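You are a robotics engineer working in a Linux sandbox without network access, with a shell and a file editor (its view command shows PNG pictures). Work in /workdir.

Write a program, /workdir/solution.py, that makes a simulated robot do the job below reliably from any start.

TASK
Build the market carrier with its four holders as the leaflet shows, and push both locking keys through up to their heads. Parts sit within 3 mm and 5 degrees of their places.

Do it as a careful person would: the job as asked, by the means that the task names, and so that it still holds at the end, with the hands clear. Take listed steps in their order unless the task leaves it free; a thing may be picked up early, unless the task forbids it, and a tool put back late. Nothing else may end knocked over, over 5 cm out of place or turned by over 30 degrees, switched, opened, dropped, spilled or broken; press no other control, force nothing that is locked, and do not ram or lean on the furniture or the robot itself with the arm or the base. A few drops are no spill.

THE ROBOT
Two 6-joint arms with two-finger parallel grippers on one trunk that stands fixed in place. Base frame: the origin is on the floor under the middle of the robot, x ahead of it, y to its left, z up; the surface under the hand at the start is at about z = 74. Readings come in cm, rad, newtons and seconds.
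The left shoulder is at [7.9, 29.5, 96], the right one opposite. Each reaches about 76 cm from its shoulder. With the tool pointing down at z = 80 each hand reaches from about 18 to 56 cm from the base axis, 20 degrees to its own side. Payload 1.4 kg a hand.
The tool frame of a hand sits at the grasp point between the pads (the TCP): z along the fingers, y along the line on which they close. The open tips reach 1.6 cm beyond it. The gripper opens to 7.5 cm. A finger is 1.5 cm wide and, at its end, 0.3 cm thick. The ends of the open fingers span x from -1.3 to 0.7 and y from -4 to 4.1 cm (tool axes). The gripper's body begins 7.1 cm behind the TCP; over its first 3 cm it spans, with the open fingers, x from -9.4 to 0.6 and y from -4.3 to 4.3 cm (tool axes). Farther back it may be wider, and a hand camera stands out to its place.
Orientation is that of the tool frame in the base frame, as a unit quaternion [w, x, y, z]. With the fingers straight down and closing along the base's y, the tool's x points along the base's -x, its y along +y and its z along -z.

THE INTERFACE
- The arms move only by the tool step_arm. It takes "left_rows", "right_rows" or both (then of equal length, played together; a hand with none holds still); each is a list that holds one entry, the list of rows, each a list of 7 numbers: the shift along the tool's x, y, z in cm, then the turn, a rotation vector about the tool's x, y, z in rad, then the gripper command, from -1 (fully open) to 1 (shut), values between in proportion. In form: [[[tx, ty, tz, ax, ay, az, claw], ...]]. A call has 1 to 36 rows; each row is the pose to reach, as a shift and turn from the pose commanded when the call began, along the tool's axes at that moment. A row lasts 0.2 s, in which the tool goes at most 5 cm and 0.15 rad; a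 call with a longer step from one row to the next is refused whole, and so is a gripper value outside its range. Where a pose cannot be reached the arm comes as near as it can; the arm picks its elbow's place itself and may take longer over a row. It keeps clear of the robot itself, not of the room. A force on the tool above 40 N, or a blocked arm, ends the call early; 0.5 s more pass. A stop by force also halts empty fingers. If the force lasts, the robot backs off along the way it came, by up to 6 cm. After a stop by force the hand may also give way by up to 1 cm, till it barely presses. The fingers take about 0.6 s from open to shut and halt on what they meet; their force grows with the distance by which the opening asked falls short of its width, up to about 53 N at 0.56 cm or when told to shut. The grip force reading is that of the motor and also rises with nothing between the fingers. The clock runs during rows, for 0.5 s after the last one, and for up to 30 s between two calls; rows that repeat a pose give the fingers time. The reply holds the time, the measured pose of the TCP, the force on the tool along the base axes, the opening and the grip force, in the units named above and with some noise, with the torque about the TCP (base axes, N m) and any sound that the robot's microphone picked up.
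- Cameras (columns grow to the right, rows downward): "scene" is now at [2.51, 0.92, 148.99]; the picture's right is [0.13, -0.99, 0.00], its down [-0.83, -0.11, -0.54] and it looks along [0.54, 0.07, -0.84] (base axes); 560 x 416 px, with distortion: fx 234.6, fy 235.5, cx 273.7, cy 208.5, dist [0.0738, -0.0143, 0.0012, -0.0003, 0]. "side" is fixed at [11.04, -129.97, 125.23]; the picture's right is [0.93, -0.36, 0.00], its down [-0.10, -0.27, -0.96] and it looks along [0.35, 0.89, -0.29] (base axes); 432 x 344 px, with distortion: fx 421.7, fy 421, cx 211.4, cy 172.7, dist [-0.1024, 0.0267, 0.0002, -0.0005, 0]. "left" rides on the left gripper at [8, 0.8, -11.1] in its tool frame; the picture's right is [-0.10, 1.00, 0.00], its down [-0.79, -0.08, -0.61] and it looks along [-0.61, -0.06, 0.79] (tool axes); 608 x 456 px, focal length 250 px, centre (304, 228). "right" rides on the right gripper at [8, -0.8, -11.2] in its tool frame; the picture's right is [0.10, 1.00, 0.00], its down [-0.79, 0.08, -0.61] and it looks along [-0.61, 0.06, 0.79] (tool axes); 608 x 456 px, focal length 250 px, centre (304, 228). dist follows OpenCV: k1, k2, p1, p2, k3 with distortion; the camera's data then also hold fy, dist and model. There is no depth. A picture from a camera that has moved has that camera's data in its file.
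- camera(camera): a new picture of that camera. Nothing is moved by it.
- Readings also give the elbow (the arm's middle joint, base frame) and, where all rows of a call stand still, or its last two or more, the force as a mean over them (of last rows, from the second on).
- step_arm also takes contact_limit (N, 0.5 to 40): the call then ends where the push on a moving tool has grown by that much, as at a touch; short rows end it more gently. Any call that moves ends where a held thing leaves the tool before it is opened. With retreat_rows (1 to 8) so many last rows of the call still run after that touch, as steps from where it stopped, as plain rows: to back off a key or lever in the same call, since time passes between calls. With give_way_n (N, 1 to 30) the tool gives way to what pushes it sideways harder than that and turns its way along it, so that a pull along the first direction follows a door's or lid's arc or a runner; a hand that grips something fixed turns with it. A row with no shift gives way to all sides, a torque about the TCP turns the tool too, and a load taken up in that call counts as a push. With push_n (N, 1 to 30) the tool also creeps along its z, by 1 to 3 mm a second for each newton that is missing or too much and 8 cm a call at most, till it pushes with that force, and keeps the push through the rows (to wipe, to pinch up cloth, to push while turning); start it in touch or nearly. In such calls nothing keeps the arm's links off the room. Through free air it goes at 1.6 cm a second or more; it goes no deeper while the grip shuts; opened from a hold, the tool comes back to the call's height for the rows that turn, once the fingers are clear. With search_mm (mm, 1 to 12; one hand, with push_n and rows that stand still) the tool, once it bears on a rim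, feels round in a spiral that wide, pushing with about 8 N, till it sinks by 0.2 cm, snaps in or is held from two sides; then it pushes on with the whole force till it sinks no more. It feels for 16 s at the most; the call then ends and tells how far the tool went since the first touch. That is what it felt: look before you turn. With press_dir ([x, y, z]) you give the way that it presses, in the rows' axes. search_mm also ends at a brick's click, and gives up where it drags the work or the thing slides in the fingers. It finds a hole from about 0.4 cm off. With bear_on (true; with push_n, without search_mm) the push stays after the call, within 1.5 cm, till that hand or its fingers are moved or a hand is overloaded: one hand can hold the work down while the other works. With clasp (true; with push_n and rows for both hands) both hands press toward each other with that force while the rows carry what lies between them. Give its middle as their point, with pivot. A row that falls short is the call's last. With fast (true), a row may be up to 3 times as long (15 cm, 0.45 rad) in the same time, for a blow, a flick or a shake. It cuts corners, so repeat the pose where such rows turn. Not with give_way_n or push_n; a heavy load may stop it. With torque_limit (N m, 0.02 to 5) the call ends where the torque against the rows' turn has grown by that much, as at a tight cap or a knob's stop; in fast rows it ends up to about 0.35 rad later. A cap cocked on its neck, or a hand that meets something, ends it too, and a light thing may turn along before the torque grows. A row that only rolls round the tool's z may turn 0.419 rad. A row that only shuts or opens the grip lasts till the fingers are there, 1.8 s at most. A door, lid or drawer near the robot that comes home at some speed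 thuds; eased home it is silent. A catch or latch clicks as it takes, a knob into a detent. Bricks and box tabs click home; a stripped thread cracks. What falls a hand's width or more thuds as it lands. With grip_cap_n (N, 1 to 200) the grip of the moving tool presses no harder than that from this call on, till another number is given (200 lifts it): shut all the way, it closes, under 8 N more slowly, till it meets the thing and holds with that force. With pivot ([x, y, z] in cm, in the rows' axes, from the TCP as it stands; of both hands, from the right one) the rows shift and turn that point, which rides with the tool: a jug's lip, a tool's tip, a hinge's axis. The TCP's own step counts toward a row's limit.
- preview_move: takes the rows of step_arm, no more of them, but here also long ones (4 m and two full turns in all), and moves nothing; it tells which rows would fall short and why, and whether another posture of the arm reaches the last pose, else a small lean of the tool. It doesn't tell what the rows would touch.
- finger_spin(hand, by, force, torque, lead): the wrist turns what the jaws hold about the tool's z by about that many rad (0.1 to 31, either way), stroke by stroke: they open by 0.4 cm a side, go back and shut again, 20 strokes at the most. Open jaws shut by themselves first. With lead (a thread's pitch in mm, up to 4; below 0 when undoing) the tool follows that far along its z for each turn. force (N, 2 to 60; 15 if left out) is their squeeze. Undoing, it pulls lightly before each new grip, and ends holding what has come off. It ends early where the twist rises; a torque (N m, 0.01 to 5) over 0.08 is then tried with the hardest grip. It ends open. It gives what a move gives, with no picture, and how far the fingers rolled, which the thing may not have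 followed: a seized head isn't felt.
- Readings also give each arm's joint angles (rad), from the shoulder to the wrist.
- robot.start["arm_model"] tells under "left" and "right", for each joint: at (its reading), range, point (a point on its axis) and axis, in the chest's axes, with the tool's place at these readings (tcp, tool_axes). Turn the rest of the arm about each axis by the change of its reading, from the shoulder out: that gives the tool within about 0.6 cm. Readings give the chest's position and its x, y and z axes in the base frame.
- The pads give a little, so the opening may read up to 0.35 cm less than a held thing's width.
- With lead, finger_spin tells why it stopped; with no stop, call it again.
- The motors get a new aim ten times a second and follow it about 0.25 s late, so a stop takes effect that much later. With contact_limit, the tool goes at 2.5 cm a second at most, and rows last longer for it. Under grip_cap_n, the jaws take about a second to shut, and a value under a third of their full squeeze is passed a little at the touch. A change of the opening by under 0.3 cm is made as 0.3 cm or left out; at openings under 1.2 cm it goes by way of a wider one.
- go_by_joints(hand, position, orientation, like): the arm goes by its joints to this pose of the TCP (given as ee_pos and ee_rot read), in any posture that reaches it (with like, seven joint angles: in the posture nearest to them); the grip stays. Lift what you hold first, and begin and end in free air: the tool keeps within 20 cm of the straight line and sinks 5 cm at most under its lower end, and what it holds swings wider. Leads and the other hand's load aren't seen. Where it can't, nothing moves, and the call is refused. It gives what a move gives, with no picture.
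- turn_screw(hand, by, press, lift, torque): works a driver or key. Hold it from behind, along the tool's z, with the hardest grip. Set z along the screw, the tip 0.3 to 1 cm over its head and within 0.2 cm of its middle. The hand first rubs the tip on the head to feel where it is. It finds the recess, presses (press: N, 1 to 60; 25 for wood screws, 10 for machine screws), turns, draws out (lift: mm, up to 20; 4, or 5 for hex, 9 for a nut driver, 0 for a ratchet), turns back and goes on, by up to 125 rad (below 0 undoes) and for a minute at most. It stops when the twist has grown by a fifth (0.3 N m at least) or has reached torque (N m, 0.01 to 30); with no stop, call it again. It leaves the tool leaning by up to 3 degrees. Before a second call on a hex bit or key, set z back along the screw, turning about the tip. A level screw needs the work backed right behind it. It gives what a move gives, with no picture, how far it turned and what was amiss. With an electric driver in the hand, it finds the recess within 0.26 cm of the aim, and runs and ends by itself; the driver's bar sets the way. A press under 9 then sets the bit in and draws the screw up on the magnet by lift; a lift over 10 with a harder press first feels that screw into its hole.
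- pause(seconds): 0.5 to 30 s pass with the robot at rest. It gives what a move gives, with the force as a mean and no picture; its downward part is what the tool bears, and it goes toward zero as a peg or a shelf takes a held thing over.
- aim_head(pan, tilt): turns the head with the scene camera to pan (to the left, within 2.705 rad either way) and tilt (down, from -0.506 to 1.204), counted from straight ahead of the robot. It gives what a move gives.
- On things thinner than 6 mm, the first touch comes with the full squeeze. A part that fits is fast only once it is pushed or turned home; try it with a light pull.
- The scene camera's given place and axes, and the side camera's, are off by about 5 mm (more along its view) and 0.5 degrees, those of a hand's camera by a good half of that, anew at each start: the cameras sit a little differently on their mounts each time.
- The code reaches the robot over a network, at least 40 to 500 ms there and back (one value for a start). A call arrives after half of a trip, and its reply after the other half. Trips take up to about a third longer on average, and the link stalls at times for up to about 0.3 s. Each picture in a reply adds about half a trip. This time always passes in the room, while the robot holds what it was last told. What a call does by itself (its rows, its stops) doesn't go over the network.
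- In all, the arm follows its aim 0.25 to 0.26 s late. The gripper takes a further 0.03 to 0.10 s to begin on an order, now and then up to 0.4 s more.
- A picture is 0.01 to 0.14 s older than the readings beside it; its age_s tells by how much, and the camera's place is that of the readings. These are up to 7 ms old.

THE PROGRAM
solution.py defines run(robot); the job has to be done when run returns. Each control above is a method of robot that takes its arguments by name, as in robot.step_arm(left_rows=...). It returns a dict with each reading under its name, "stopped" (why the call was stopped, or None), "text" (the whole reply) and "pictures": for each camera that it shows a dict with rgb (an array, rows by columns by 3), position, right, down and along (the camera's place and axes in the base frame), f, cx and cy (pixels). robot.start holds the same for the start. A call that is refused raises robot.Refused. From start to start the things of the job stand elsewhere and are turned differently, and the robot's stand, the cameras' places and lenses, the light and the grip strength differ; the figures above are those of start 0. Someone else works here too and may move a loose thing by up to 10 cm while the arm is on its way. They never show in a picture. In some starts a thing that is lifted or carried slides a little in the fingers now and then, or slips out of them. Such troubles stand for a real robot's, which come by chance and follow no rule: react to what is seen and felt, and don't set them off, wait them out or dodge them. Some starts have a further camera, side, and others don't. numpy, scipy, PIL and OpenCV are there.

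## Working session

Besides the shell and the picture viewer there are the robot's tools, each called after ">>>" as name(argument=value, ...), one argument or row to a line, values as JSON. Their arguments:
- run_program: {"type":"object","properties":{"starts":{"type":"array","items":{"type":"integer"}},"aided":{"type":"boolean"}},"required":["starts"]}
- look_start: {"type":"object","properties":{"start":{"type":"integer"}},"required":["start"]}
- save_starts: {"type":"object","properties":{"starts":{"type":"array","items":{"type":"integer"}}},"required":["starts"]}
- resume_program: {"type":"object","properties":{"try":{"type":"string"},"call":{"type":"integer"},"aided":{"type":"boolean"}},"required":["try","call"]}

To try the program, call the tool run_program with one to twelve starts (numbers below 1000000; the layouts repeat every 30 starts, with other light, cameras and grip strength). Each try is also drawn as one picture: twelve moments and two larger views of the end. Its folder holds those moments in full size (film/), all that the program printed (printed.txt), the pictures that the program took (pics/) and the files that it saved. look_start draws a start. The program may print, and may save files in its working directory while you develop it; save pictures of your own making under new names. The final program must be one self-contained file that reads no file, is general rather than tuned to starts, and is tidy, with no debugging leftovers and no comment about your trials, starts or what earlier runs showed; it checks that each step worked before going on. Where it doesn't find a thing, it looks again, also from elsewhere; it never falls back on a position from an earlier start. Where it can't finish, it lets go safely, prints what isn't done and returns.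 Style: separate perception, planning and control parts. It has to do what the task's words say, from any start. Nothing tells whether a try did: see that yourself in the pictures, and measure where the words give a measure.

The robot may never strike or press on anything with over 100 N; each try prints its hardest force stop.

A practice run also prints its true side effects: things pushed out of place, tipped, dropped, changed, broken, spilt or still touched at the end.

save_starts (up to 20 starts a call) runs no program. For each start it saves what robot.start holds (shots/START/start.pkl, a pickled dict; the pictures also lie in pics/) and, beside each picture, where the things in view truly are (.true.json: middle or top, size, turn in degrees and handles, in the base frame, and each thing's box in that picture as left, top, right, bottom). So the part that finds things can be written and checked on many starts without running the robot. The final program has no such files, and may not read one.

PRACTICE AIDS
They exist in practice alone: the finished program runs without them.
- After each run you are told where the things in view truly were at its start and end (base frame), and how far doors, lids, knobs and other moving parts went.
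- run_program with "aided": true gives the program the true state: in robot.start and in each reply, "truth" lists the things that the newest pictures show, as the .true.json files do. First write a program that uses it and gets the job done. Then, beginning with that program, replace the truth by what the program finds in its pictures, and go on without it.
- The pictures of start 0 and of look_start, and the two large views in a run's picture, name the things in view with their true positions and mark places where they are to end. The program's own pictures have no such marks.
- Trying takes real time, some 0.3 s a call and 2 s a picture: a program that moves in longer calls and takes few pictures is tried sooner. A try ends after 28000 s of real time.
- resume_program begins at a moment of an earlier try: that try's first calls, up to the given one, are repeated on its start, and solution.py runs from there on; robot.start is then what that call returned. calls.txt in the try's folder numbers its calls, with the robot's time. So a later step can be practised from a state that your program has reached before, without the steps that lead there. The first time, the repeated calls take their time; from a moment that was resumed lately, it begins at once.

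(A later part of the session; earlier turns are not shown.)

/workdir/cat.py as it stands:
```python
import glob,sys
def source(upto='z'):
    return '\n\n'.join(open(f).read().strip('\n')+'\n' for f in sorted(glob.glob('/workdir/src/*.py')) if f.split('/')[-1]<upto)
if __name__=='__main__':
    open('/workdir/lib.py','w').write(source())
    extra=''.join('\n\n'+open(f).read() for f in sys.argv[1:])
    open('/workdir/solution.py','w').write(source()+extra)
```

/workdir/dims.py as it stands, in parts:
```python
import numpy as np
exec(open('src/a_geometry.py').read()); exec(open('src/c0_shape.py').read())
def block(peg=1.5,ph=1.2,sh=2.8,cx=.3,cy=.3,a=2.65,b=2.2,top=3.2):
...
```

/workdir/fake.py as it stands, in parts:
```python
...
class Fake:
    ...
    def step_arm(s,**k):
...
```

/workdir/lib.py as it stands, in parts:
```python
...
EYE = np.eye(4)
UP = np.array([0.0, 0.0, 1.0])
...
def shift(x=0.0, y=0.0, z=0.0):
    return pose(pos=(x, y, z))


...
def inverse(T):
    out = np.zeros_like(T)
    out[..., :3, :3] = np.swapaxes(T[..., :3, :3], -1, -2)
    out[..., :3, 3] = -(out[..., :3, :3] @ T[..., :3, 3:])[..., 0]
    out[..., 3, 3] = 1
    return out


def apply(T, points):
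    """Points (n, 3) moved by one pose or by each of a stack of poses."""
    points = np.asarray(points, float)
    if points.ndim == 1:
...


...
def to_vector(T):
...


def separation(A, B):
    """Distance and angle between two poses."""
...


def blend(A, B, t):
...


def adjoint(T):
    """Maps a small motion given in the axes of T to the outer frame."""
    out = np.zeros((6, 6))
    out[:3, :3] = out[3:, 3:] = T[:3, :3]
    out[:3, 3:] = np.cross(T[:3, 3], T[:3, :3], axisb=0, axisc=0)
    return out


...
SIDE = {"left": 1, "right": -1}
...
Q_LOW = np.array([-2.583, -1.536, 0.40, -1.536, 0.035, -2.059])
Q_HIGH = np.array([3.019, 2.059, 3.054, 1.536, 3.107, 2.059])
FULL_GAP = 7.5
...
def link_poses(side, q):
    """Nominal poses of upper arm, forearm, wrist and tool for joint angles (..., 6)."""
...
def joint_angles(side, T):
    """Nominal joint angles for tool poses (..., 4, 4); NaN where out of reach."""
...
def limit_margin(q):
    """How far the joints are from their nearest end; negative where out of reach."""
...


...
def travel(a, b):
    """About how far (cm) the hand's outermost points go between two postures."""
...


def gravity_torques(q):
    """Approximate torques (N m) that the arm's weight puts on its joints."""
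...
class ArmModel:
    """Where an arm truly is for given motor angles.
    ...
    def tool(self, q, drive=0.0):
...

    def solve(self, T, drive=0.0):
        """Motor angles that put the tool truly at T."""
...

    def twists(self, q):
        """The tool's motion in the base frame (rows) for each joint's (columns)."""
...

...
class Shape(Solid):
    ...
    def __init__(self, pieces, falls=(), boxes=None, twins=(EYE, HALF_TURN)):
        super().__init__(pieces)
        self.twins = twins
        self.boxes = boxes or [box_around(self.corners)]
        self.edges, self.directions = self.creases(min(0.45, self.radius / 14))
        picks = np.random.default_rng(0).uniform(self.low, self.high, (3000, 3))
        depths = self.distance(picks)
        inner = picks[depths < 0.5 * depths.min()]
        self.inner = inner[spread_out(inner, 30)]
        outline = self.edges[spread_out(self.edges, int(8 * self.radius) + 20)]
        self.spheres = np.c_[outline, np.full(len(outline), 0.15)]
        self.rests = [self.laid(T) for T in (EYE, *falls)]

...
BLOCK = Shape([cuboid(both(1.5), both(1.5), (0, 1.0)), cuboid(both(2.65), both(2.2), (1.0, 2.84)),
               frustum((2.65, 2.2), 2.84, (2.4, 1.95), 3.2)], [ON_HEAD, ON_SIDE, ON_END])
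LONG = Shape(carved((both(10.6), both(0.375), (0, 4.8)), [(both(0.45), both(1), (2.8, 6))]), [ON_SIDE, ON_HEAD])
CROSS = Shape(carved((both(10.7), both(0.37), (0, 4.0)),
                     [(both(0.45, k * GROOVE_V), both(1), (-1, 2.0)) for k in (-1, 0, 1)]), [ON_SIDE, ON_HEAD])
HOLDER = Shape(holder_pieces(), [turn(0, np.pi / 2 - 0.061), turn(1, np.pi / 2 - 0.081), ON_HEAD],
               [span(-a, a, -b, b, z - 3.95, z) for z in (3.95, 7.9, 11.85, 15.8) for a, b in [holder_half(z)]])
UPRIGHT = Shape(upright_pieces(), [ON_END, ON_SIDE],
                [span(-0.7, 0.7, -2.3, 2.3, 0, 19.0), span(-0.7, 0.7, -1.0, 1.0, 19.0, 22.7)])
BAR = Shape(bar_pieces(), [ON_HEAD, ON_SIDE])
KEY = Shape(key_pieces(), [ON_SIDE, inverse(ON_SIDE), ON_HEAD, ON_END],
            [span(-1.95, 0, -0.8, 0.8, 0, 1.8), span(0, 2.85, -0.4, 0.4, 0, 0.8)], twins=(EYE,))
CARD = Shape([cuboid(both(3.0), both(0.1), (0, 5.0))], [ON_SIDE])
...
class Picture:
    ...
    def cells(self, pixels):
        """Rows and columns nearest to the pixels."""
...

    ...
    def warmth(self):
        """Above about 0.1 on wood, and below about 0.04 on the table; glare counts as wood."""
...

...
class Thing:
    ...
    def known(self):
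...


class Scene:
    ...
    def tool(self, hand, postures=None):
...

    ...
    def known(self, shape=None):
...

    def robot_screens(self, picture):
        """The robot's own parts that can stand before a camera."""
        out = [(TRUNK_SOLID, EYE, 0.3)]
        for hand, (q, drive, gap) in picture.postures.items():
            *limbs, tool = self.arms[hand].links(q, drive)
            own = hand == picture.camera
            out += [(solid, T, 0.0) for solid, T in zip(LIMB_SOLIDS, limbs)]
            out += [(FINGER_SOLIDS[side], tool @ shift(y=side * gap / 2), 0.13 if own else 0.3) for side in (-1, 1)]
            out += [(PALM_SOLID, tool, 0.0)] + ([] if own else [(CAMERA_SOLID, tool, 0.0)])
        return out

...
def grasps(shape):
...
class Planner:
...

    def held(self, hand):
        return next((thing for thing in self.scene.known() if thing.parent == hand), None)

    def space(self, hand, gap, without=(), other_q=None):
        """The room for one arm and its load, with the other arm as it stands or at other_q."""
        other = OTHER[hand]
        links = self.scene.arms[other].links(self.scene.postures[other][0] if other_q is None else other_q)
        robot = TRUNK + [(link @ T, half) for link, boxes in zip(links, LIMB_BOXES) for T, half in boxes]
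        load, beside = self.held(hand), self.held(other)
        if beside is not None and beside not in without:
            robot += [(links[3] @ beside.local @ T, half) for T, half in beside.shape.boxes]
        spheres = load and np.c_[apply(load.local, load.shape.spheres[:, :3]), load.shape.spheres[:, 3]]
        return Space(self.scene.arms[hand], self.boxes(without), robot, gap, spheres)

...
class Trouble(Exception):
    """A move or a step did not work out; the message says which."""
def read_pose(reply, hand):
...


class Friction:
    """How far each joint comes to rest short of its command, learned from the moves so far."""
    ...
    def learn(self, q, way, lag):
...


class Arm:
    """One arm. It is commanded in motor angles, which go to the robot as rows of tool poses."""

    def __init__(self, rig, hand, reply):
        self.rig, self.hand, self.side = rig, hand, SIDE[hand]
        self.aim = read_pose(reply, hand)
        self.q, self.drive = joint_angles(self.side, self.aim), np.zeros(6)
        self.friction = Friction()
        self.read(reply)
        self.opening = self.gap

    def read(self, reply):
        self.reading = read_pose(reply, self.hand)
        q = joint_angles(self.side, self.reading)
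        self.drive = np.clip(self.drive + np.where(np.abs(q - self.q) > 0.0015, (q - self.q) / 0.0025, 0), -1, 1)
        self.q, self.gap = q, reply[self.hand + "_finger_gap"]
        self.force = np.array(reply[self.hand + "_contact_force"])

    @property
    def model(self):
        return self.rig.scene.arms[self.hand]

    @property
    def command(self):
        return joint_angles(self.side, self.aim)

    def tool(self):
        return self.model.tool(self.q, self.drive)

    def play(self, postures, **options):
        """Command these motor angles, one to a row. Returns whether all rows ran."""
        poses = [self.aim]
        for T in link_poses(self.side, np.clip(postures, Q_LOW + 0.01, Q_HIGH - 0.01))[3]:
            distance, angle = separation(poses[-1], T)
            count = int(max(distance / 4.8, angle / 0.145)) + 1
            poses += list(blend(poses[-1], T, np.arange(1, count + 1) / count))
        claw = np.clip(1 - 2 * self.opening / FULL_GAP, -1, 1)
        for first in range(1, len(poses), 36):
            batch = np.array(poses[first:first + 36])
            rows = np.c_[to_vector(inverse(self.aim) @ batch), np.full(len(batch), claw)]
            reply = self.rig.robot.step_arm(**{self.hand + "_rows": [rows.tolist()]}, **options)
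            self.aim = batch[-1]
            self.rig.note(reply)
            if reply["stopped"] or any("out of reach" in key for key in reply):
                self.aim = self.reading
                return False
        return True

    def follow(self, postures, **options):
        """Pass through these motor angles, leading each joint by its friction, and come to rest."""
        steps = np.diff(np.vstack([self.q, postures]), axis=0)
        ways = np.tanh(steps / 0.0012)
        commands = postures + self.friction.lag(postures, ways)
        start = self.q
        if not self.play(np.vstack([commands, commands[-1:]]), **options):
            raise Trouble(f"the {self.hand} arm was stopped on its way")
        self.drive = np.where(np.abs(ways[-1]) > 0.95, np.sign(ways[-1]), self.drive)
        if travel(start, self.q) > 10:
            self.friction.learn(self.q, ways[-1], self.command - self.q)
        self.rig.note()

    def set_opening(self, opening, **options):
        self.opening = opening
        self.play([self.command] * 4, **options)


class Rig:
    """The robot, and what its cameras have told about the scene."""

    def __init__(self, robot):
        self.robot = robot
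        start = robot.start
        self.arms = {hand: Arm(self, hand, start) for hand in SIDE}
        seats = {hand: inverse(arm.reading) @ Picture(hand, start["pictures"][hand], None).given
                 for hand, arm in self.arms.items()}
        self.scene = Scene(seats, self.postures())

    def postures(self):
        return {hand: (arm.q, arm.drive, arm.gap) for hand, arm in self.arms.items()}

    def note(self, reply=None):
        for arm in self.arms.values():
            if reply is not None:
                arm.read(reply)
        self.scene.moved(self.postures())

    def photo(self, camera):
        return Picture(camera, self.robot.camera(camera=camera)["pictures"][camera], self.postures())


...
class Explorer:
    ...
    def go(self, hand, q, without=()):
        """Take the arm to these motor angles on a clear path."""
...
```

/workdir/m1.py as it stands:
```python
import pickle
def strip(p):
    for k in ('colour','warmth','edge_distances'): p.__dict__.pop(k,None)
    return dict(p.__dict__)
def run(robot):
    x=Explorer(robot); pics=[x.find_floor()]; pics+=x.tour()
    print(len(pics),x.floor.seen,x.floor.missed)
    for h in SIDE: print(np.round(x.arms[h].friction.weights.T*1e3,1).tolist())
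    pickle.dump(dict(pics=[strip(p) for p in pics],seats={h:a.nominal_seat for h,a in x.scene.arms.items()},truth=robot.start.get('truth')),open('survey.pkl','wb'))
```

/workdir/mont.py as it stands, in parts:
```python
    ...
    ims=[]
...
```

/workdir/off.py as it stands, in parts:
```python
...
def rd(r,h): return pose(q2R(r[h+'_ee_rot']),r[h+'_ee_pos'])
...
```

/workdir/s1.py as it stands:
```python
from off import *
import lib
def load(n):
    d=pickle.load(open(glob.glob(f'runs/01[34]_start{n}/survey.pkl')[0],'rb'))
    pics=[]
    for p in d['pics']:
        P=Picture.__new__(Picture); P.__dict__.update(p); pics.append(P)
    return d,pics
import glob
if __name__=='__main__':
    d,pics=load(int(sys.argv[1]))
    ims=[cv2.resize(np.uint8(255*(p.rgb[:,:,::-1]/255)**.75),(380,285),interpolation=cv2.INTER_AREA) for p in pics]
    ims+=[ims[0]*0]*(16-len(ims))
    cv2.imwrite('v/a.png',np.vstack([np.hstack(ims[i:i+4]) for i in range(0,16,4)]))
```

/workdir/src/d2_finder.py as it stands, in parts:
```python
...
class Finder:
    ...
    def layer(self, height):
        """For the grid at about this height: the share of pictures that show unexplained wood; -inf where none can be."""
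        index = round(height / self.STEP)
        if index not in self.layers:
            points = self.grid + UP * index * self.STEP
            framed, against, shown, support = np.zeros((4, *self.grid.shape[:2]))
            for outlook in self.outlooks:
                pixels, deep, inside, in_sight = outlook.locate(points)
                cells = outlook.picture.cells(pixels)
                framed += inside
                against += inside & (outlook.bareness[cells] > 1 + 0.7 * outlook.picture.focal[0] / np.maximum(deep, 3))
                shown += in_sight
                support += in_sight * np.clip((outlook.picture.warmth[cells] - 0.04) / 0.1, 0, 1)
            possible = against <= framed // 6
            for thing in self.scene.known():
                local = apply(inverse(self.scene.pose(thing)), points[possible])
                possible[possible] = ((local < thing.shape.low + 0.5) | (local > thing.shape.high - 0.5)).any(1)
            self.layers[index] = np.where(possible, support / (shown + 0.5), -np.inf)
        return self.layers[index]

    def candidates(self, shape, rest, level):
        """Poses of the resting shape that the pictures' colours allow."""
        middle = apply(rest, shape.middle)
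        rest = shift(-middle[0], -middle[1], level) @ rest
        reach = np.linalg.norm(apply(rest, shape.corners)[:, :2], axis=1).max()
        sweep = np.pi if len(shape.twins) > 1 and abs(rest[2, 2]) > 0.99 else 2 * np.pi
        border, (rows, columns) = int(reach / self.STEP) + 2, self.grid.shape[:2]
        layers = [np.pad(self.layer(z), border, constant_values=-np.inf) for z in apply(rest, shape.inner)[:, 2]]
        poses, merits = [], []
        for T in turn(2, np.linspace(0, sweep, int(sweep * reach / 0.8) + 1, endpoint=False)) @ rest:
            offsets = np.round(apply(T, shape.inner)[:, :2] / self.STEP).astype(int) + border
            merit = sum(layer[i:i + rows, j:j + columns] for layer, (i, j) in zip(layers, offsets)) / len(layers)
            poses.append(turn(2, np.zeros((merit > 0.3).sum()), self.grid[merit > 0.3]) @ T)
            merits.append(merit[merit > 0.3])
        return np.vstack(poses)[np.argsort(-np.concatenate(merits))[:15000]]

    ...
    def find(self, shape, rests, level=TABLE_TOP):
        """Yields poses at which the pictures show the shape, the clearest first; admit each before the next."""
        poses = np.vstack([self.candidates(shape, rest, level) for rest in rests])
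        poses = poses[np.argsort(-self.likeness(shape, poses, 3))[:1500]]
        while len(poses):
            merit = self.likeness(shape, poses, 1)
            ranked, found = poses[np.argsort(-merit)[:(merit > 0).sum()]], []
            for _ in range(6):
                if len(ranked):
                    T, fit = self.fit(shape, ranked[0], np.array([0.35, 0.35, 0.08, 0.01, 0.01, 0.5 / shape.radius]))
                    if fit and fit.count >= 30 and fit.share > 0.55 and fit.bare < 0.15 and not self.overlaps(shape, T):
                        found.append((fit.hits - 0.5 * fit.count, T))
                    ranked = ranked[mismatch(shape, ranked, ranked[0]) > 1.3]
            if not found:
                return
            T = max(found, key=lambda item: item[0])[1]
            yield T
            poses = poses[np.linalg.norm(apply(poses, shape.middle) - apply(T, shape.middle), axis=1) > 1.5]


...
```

View /workdir/v/a.png

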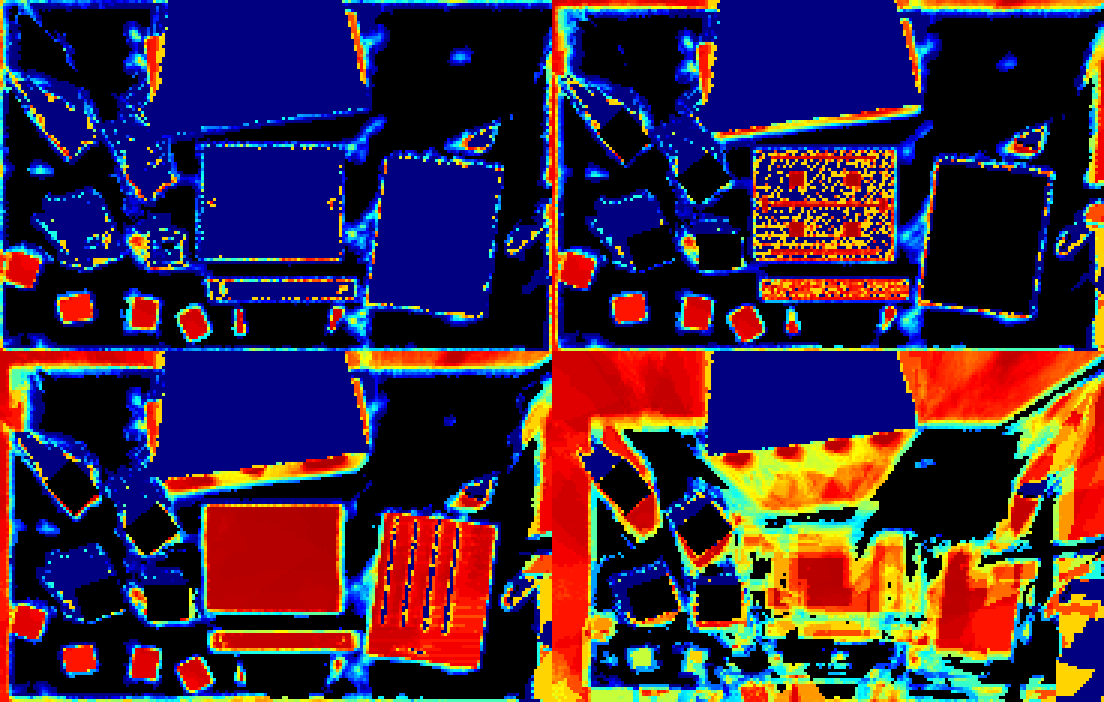

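```bash
cd /workdir && python3 - <<'EOF'
p='src/d2_finder.py'; s=open(p).read()
s=s.replace("""                support += in_sight * np.clip((outlook.picture.warmth[cells] - 0.04) / 0.1, 0, 1)
""","""                explained = outlook.depth[cells[0] // outlook.CELL, cells[1] // outlook.CELL] < outlook.FAR
                support += in_sight * np.clip((outlook.picture.warmth[cells] - 0.04) / 0.1, 0, 1) * (1 - 0.55 * explained)
""")
s=s.replace("[:15000]]","[:8000]]").replace("[:1500]]","[:1200]]")
open(p,'w').write(s)
EOF
python3 cat.py m1.py; (python3 s2.py 0 2 3 9 > v/o1.txt &  python3 s2.py 12 14 20 26 > v/o2.txt; wait); cat v/o1.txt v/o2.txt | sed 's/divi [^ ]*  //g'
```

```text
0 times [ 0.4  1.4  0.4  0.9 23.5] table [ 6.1 -0.6] leaflet [16.56  1.6  -0.01] [0.1 0.  7.8]
floo 0.19/-0.3(52)  rack @52,-35(22)  card 0.05/-0.4(10)  hold @64,21(20)  hold @73,37(18)  hold 0.22/-89.5(24)  hold 0.11/89.7(12)  upri 0.29/-1.0(16)  upri 0.30/0.1(5)  bar 0.11/0.3(18)  bloc @35,13(6)  bloc 0.12/-0.6(5)  bloc 0.16/-0.1(6)  bloc 0.07/0.3(3)  key 0.12/-0.8(6)  key 0.20/1.1(6)
2 times [ 0.6  1.5  0.4  0.9 21.3] table [ 8.5 -1.3] leaflet [15.55  4.4  -0.05] [ 0.1  0.2 -2.7]
floo 0.22/0.1(55)  rack @35,-23(24)  card 0.40/-0.0(9)  hold 0.15/-89.9(22)  hold @48,29(20)  hold @48,42(18)  hold 0.14/-89.5(18)  upri 0.24/-1.2(18)  upri 0.31/-0.2(16)  bar 0.23/0.0(24)  bloc 0.17/0.3(9)  bloc 0.03/0.1(7)  bloc 0.25/0.3(3)  bloc @23,38(3)  key 0.29/-0.2(6)  key 0.26/-0.1(4)
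3 times [ 0.5  1.4  0.4  1.5 21.2] table [7.1 1.1] leaflet [14.5  -1.08 -0.09] [-0.1  0.2 -0.5]
floo 0.43/0.1(48)  rack @48,-29(22)  card 0.29/0.2(4)  hold @59,24(24)  hold 0.64/-89.6(22)  hold @59,35(20)  hold 0.65/-89.2(16)  upri 0.42/0.4(20)  upri 0.23/0.2(11)  bar 0.51/0.5(22)  bloc @35,22(8)  bloc 0.73/0.2(5)  bloc 0.65/0.3(5)  bloc 0.74/0.7(3)  key 0.60/0.1(6)  key 0.39/0.9(6)
9 times [ 0.7  1.6  0.4  0.9 20.4] table [ 7.9 -2. ] leaflet [15.4   9.95 -0.09] [-0.1  0.1 -0.2]
floo 0.17/-0.1(50)  rack @48,-23(24)  card 0.09/-0.2(8)  hold 0.20/-89.5(22)  hold @60,31(18)  hold 0.32/-89.4(16)  hold @59,50(16)  upri 0.08/0.3(12)  upri 0.12/-0.1(8)  bar 0.14/-0.1(18)  bloc 0.29/-0.0(9)  bloc @30,28(5)  bloc 0.41/0.5(5)  bloc 0.29/0.6(3)  key 0.13/-0.5(6)  key 0.21/-0.3(6)
12 times [ 0.5  1.4  0.4  1.1 22.2] table [8.8 0.5] leaflet [19.65  1.56 -0.13] [-0.4  0.1 -9.8]
floo 0.73/0.0(46)  rack @40,-21(24)  card 0.94/0.2(6)  hold @53,30(20)  hold 0.64/89.8(22)  hold @68,40(18)  hold 0.65/89.9(20)  upri 0.85/0.1(14)  upri 0.90/-0.1(12)  bar 0.76/-0.2(24)  bloc @31,27(10)  bloc 0.71/-0.5(9)  bloc 0.65/-0.7(5)  bloc 0.55/0.1(6)  key 0.67/-0.3(5)  key 0.84/1.1(5)
14 times [ 0.6  1.4  0.3  0.8 20.8] table [ 8.2 -0.8] leaflet [14.77 -2.3  -0.03] [-0.3  0.2 -2.7]
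floo 0.55/-0.2(52)  rack @52,-34(22)  card 0.57/-0.7(12)  hold 0.51/89.4(18)  hold 0.55/89.7(20)  hold @72,26(18)  hold @77,41(16)  upri 0.94/-0.3(14)  upri 0.45/0.1(14)  bar 0.39/-0.2(20)  bloc @67,17(10)  bloc 0.39/-1.1(8)  bloc 0.32/-0.8(6)  bloc 0.39/-0.4(5)  key 0.37/-0.4(7)  key 0.50/-1.2(5)
20 times [ 0.3  1.7  0.4  0.9 21. ] table [ 9. -1.] leaflet [20.9   3.81  0.02] [0.  0.3 1.1]
floo 0.33/0.4(54)  rack @53,-24(22)  card 0.30/-0.0(6)  hold 0.27/-89.7(20)  hold @66,29(18)  hold @66,49(16)  hold 0.23/-89.9(18)  upri 0.35/-0.1(20)  upri 0.40/0.5(20)  bar 0.33/-0.3(26)  bloc @43,28(10)  bloc 0.28/-0.0(5)  bloc 0.21/0.4(5)  bloc 0.27/-0.8(6)  key 0.28/-0.8(9)  key 0.38/0.0(7)
26 times [ 0.5  1.3  0.3  0.9 21.5] table [8.7 3.4] leaflet [20.04  4.21 -0.07] [-0.   0.1  5.2]
floo 0.27/-0.7(56)  rack @40,-28(22)  card 0.16/-0.8(6)  hold @56,25(24)  hold 0.31/90.0(20)  hold @67,41(18)  hold 0.48/-89.8(12)  upri 0.40/0.1(20)  upri 0.40/-0.8(16)  bar 0.23/-0.2(20)  bloc 0.28/0.1(8)  bloc @35,42(6)  bloc 0.45/-0.3(6)  bloc 0.29/-0.3(4)  key 0.18/-1.0(7)  key 0.20/0.3(7)
```

```bash
cd /workdir && ls runs/*/*.pkl | head -30; python3 - <<'EOF'
import pickle,glob
for f in sorted(glob.glob('/workdir/runs/0*/log.pkl'))[-3:]:
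    d=pickle.load(open(f,'rb')); print(f,type(d),len(d)); e=d[5] if isinstance(d,list) else d; print({k:type(v).__name__ for k,v in e.items()} if isinstance(e,dict) else [type(x) for x in e])
EOF
```

```text
runs/005_start2/log.pkl
runs/006_start2/log.pkl
runs/009_start2/out.pkl
runs/011_start2/log.pkl
runs/011_start2/trace.pkl
runs/012_start2/log.pkl
runs/012_start2/trace.pkl
runs/013_start2/survey.pkl
runs/014_start0/survey.pkl
runs/014_start12/survey.pkl
runs/014_start14/survey.pkl
runs/014_start20/survey.pkl
runs/014_start26/survey.pkl
runs/014_start3/survey.pkl
runs/014_start9/survey.pkl
/workdir/runs/006_start2/log.pkl <class 'list'> 78
{'cam': 'str', 'tag': 'str', 'pic': 'dict', 'r': 'dict', 'truth': 'NoneType', 'cmd': 'dict'}
/workdir/runs/011_start2/log.pkl <class 'list'> 33
{'cam': 'str', 'tag': 'str', 'pic': 'dict', 'r': 'dict', 'truth': 'list', 'cmd': 'dict'}
/workdir/runs/012_start2/log.pkl <class 'list'> 3Traceback (most recent call last):
  File "<stdin>", line 3, in <module>
IndexError: list index out of range
```

```bash
cd /workdir && cat > k1.py <<'EOF'
from off import *
for f in ('runs/006_start2/log.pkl','runs/011_start2/log.pkl'):
  d=pickle.load(open(f,'rb'))
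  for h in SIDE:
    L=[];TA=[];Q=[];last=None
    m=ArmModel(h,EYE); m.errors[:]=0
    for e in d:
        r=e['r']; q=joint_angles(SIDE[h],rd(r,h)); c=joint_angles(SIDE[h],e['cmd'][h])
        if last is not None and travel(q,last)<1: continue
        last=q
        J=adjoint(inverse(shift(*m.tool(q)[:3,3])))@m.twists(q); J[:3]/=100
        tau=J.T@np.r_[r[h+'_contact_force'],r[h+'_moment']]
        L.append(c-q);TA.append(tau);Q.append(q)
    L=np.array(L);TA=np.array(TA);Q=np.array(Q)
    out=[]
    for j in range(6):
        A=np.c_[L[:,j],np.ones(len(L)),gravity_torques(Q)[:,j]]; ok=np.abs(L[:,j])<.06
        w=np.linalg.lstsq(A[ok],TA[ok,j],rcond=None)[0]; out.append('k%.1f c%.2f g%.3f r%.3f'%(-w[0],w[1],w[2],(A[ok]@w-TA[ok,j]).std()))
    print(h,len(L),' | '.join(out))
EOF
python3 k1.py
```

```text
left 31 k4.7 c-0.04 g0.000 r0.260 | k4.6 c-0.79 g0.129 r0.505 | k68.6 c2.72 g-0.506 r0.541 | k-27.1 c1.02 g-1.257 r0.510 | k1.6 c0.01 g-1.812 r0.098 | k8.7 c0.00 g0.000 r0.126
right 30 k15.4 c0.01 g0.000 r0.284 | k4.4 c-1.16 g0.188 r0.608 | k84.4 c-0.44 g0.110 r0.690 | k-43.5 c0.80 g-0.256 r0.933 | k3.3 c-0.04 g-0.824 r0.128 | k1.4 c0.03 g0.000 r0.160
left 21 k16.3 c-0.11 g0.000 r0.438 | k-4.5 c-0.47 g0.081 r0.326 | k94.5 c-0.18 g0.048 r0.643 | k-35.7 c0.14 g-0.056 r0.535 | k5.9 c0.06 g0.217 r0.200 | k5.2 c-0.09 g0.000 r0.098
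right 14 k76.5 c-0.26 g0.000 r0.440 | k13.3 c-0.81 g0.131 r0.528 | k68.6 c-0.94 g0.206 r0.563 | k-41.3 c0.21 g0.092 r0.564 | k6.9 c-0.06 g-1.705 r0.237 | k1.4 c-0.02 g0.000 r0.090
```

```bash
cd /workdir && python3 - <<'EOF'
p='src/f0_arm.py'; s=open(p).read()
a=s.index('class Arm:'); b=s.index('class Rig:')
new='''class Arm:
    """One arm. It is commanded in motor angles, which go to the robot as rows of tool poses.

    The joints are springs with friction, so each command leads the posture that it is meant to give.
    """

    STIFFNESS = np.array([80.0, 80.0, 80.0, 10.0, 10.0, 10.0])
    SUBSETS = np.array(list(itertools.product((0.0, 1.0), repeat=6)))

    def __init__(self, rig, hand, reply):
        self.rig, self.hand, self.side = rig, hand, SIDE[hand]
        self.aim = read_pose(reply, hand)
        self.q, self.drive, self.way = joint_angles(self.side, self.aim), np.zeros(6), np.zeros(6)
        self.friction = Friction()
        self.read(reply)
        self.opening = self.gap

    def read(self, reply):
        self.reading = read_pose(reply, self.hand)
        q = joint_angles(self.side, self.reading)
        self.drive = np.clip(self.drive + np.where(np.abs(q - self.q) > 0.0015, (q - self.q) / 0.0025, 0), -1, 1)
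        self.q, self.gap = q, reply[self.hand + "_finger_gap"]
        self.force = np.array(reply[self.hand + "_contact_force"])

    @property
    def model(self):
        return self.rig.scene.arms[self.hand]

    @property
    def command(self):
        return joint_angles(self.side, self.aim)

    def tool(self):
        return self.model.tool(self.q, self.drive)

    def jacobian(self, q, point):
        """Shift of a point that rides on the tool, and the tool's turn (rows), for each joint (columns)."""
        return adjoint(shift(*-point)) @ self.model.twists(q)

    def flexure(self, q, point, force):
        """How far the commands have to lead for the tool to exert this force at the point."""
        return self.jacobian(q, point)[:3].T @ force / 100 / self.STIFFNESS

    def load_flexure(self, q):
        load = self.rig.scene.held(self.hand)
        if load is None:
            return np.zeros(6)
        return self.flexure(q, apply(self.model.tool(q) @ load.local, load.shape.middle), UP * load.shape.weight)

    def lag(self, q, way):
        return self.friction.lag(q, way) + self.load_flexure(q)

    def play(self, postures, **options):
        """Command these motor angles, one to a row."""
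        poses = [self.aim]
        for T in link_poses(self.side, np.clip(postures, Q_LOW + 0.01, Q_HIGH - 0.01))[3]:
            distance, angle = separation(poses[-1], T)
            count = int(max(distance / 4.8, angle / 0.145)) + 1
            poses += list(blend(poses[-1], T, np.arange(1, count + 1) / count))
        claw = np.clip(1 - 2 * self.opening / FULL_GAP, -1, 1)
        for first in range(1, len(poses), 36):
            batch = np.array(poses[first:first + 36])
            rows = np.c_[to_vector(inverse(self.aim) @ batch), np.full(len(batch), claw)]
            reply = self.rig.robot.step_arm(**{self.hand + "_rows": [rows.tolist()]}, **options)
            self.aim = batch[-1]
            self.rig.note(reply)
            if reply["stopped"] or any("out of reach" in key for key in reply):
                self.aim, self.way = self.reading, np.zeros(6)
                raise Trouble(f"the {self.hand} arm was stopped: {reply['stopped'] or 'out of reach'}")

    def commands(self, postures):
        """Commands that take the joints through these motor angles, and the way that each goes last."""
        rest, way, out = self.q, self.way, []
        surplus = np.clip(self.command - rest - self.lag(rest, way), -0.008, 0.008) * np.abs(way)
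        for q in postures:
            step = np.where(np.abs(q - rest) > 0.0012, q - rest, 0)
            surplus = surplus * (step * way >= 0) * np.exp(-np.abs(step) / 0.1)
            rest, way = rest + step, np.where(step, np.sign(step), way)
            out.append(rest + self.lag(rest, way) + surplus)
        return np.array(out), way

    def follow(self, postures, **options):
        """Pass through these motor angles and come to rest."""
        start = self.q
        commands, self.way = self.commands(postures)
        self.play(np.vstack([commands, commands[-1:]]), **options)
        if len(postures) > 3 and self.rig.scene.held(self.hand) is None:
            moving = np.abs(postures[-1] - postures[-3]) > 0.005
            self.friction.learn(self.q, self.way * moving * (travel(start, self.q) > 10), self.command - self.q)

    def postures(self, tools):
        """Motor angles for a run of tool poses, with the joints' play taken up as they go."""
        q = self.model.solve(tools, self.drive)
        if limit_margin(q).min() < 0:
            raise Trouble(f"a pose is out of the {self.hand} arm's reach")
        steps = np.diff(np.vstack([self.q, q]), axis=0) / 0.0025
        drives = list(itertools.accumulate(steps, lambda drive, step: np.clip(drive + step, -1, 1), initial=self.drive))
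        return self.model.solve(tools, np.array(drives[1:]))

    def glide(self, *stops, step=0.6, **options):
        """Take the tool on straight lines through these poses."""
        self.follow(self.postures(lines([self.tool(), *stops], step)), **options)

    def settle(self, target, point, tolerance=0.04, lever=3.0, rounds=7):
        """Nudge the joints till the tool is at the target, above all at the point. Returns the miss.

        A joint that goes on in its way does so exactly, one that turns back only roughly;
        so each round moves the joints that promise the least miss.
        """
        weights = np.array([1, 1, 0.6, lever, lever, lever])
        for done in range(rounds + 1):
            miss = weights * to_vector(shift(*-point) @ target @ inverse(self.tool()) @ shift(*point))
            if np.linalg.norm(miss) < tolerance or done == rounds:
                break
            rows = weights[:, None] * self.jacobian(self.q, point)
            parts = rows * self.SUBSETS[:, None]
            steps = np.linalg.solve(parts.transpose(0, 2, 1) @ parts + 2 * np.eye(6), (miss @ parts)[..., None])[..., 0]
            back = steps * self.way <= 0
            scatter = self.SUBSETS * np.where(back, 0.002, 0.0005) * np.linalg.norm(rows, axis=0)
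            best = np.argmin(((miss - steps @ rows.T) ** 2).sum(1) + (scatter ** 2).sum(1))
            if best == 0:
                break
            step, back = steps[best], back[best] & (self.SUBSETS[best] > 0)
            self.way = np.where(back, np.sign(step), self.way)
            goal = np.where(back, self.q + self.lag(self.q, 0.85 * self.way), self.command)
            self.play([goal + step - self.model.errors[ArmModel.PLAY] * back * (self.way - self.drive)] * 2)
        return np.linalg.norm(miss)

    def relax(self):
        """Stay as it is, without bearing on anything."""
        self.way = np.zeros(6)
        self.play([self.q + self.lag(self.q, self.way)] * 2)

    def set_opening(self, opening, **options):
        self.opening = opening
        self.play([self.command] * 4, **options)


'''
s=s[:a]+new+s[b:]
open(p,'w').write(s)
p='src/a_geometry.py'; s=open(p).read()
s=s.replace('''def adjoint(T):''','''def lines(stops, step):
    """Poses about a step apart on straight lines through the stops, from beyond the first."""
    out = []
    for A, B in zip(stops, stops[1:]):
        distance, angle = separation(A, B)
        count = int(max(distance, 15 * angle) / step) + 1
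        out += list(blend(A, B, np.arange(1, count + 1) / count))
    return np.array(out)


def adjoint(T):''')
open(p,'w').write(s)
p='src/d1_scene.py'; s=open(p).read()
s=s.replace('''    def robot_screens(self''','''    def held(self, hand):
        return next((thing for thing in self.known() if thing.parent == hand), None)

    def robot_screens(self''')
open(p,'w').write(s)
p='src/c1_kit.py'; s=open(p).read()
s=s.replace('''        inner = picks[''','''        self.weight = 0.006 * np.prod(self.high - self.low) * (depths < 0).mean()
        inner = picks[''')
open(p,'w').write(s)
p='src/e2_planner.py'; s=open(p).read()
a=s.index('    def held(self'); b=s.index('    def space(self')
s=s[:a]+s[b:]
s=s.replace('self.held(','self.scene.held(')
open(p,'w').write(s)
EOF
python3 cat.py; python3 -c "
from lib import *
for k in 'FLOOR BLOCK LONG CROSS HOLDER UPRIGHT BAR KEY CARD'.split(): print(k, round(globals()[k].weight,2), len(grasps(globals()[k]).poses))"; sed -n 1,60p rs.py | cut -c1-220
```

```text
FLOOR 5.85 94
BLOCK 0.36 240
LONG 0.45 692
CROSS 0.36 484
HOLDER 1.79 112
UPRIGHT 0.77 622
BAR 0.86 578
KEY 0.04 300
CARD 0.04 384
from off import *
st=pickle.load(open('shots/2/start.pkl','rb')); se=seats(st); M={h:ArmModel(h,se[h]) for h in SIDE}
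steps=[(BLOCK,shift(i*SEAT_U,j*SEAT_V,.8)) for i,j in CORNERS]+[(LONG,shift(0,k*GROOVE_V,1)) for k in(1,0,-1)]+[(CROSS,turn(2,np.pi/2,(0,0,1.8)))]
steps+=[(HOLDER,shift(i*SEAT_U,j*SEAT_V,1.8)) for j in(1,-1) for i in(1,-1)]+[(UPRIGHT,shift(i*MORTISE_U,0,.58)) for i in(1,-1)]+[(BAR,shift(0,0,19.58))]
steps+=[(KEY,turn(2,a)@shift(11.1,0,21.2)) for a in(0,np.pi)]+[(CARD,shift(0,0,20.2))]
names='b b b b Lf Lm Ln X h h h h U U bar k k card'.split()
for sh in dict(steps): print(len(grasps(sh).poses),end=' ')
print(); print('      ',' '.join('%6s'%n for n in names))
for x,y,a in [(38,0,0),(42,0,0),(45,0,0),(48,0,0),(51,0,0),(54,0,0),(58,0,0),(45,7,0),(48,7,0),(51,7,0),(48,-6,0),(48,0,25),(51,0,25),(54,0,25),(54,0,45),(51,0,45)]:
    F=flat(x,y,-90+a); boxes=[span(0,100,-60,60,60,74),(F@FLOOR.boxes[0][0],FLOOR.boxes[0][1])]; row=[]
    for sh,P in steps:
        G=grasps(sh); best=(0,0)
        n=0
        for h in SIDE:
            Ts=F@P@G.poses; ok=(Ts[:,2,2]<.1)&(G.costs<1.01)
            up=shift(-3.3) if sh is KEY else shift(z={BAR:4.5,HOLDER:5}.get(sh,2.5))
            m=np.minimum(limit_margin(M[h].solve(Ts)),limit_margin(M[h].solve(F@P@up@G.poses)))
            for w in set(G.widths):
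                k=ok&(m>.05)&(G.widths==w)
                if k.any():
                    g=Space(M[h],boxes,TRUNK,w+.9).gaps(M[h].solve(Ts[k]),1.); mm=m[k][g>.25]; n+=(mm>.15).sum()
                    if len(mm): best=max(best,(mm.max(),0))
        row.append('%2d/%-3d'%(min(99,best[0]*100),n)); boxes+=[(F@P@T,hf) for T,hf in sh.boxes]
    print('%2d%3d%3d'%(x,y,a),' '.join(row))
```

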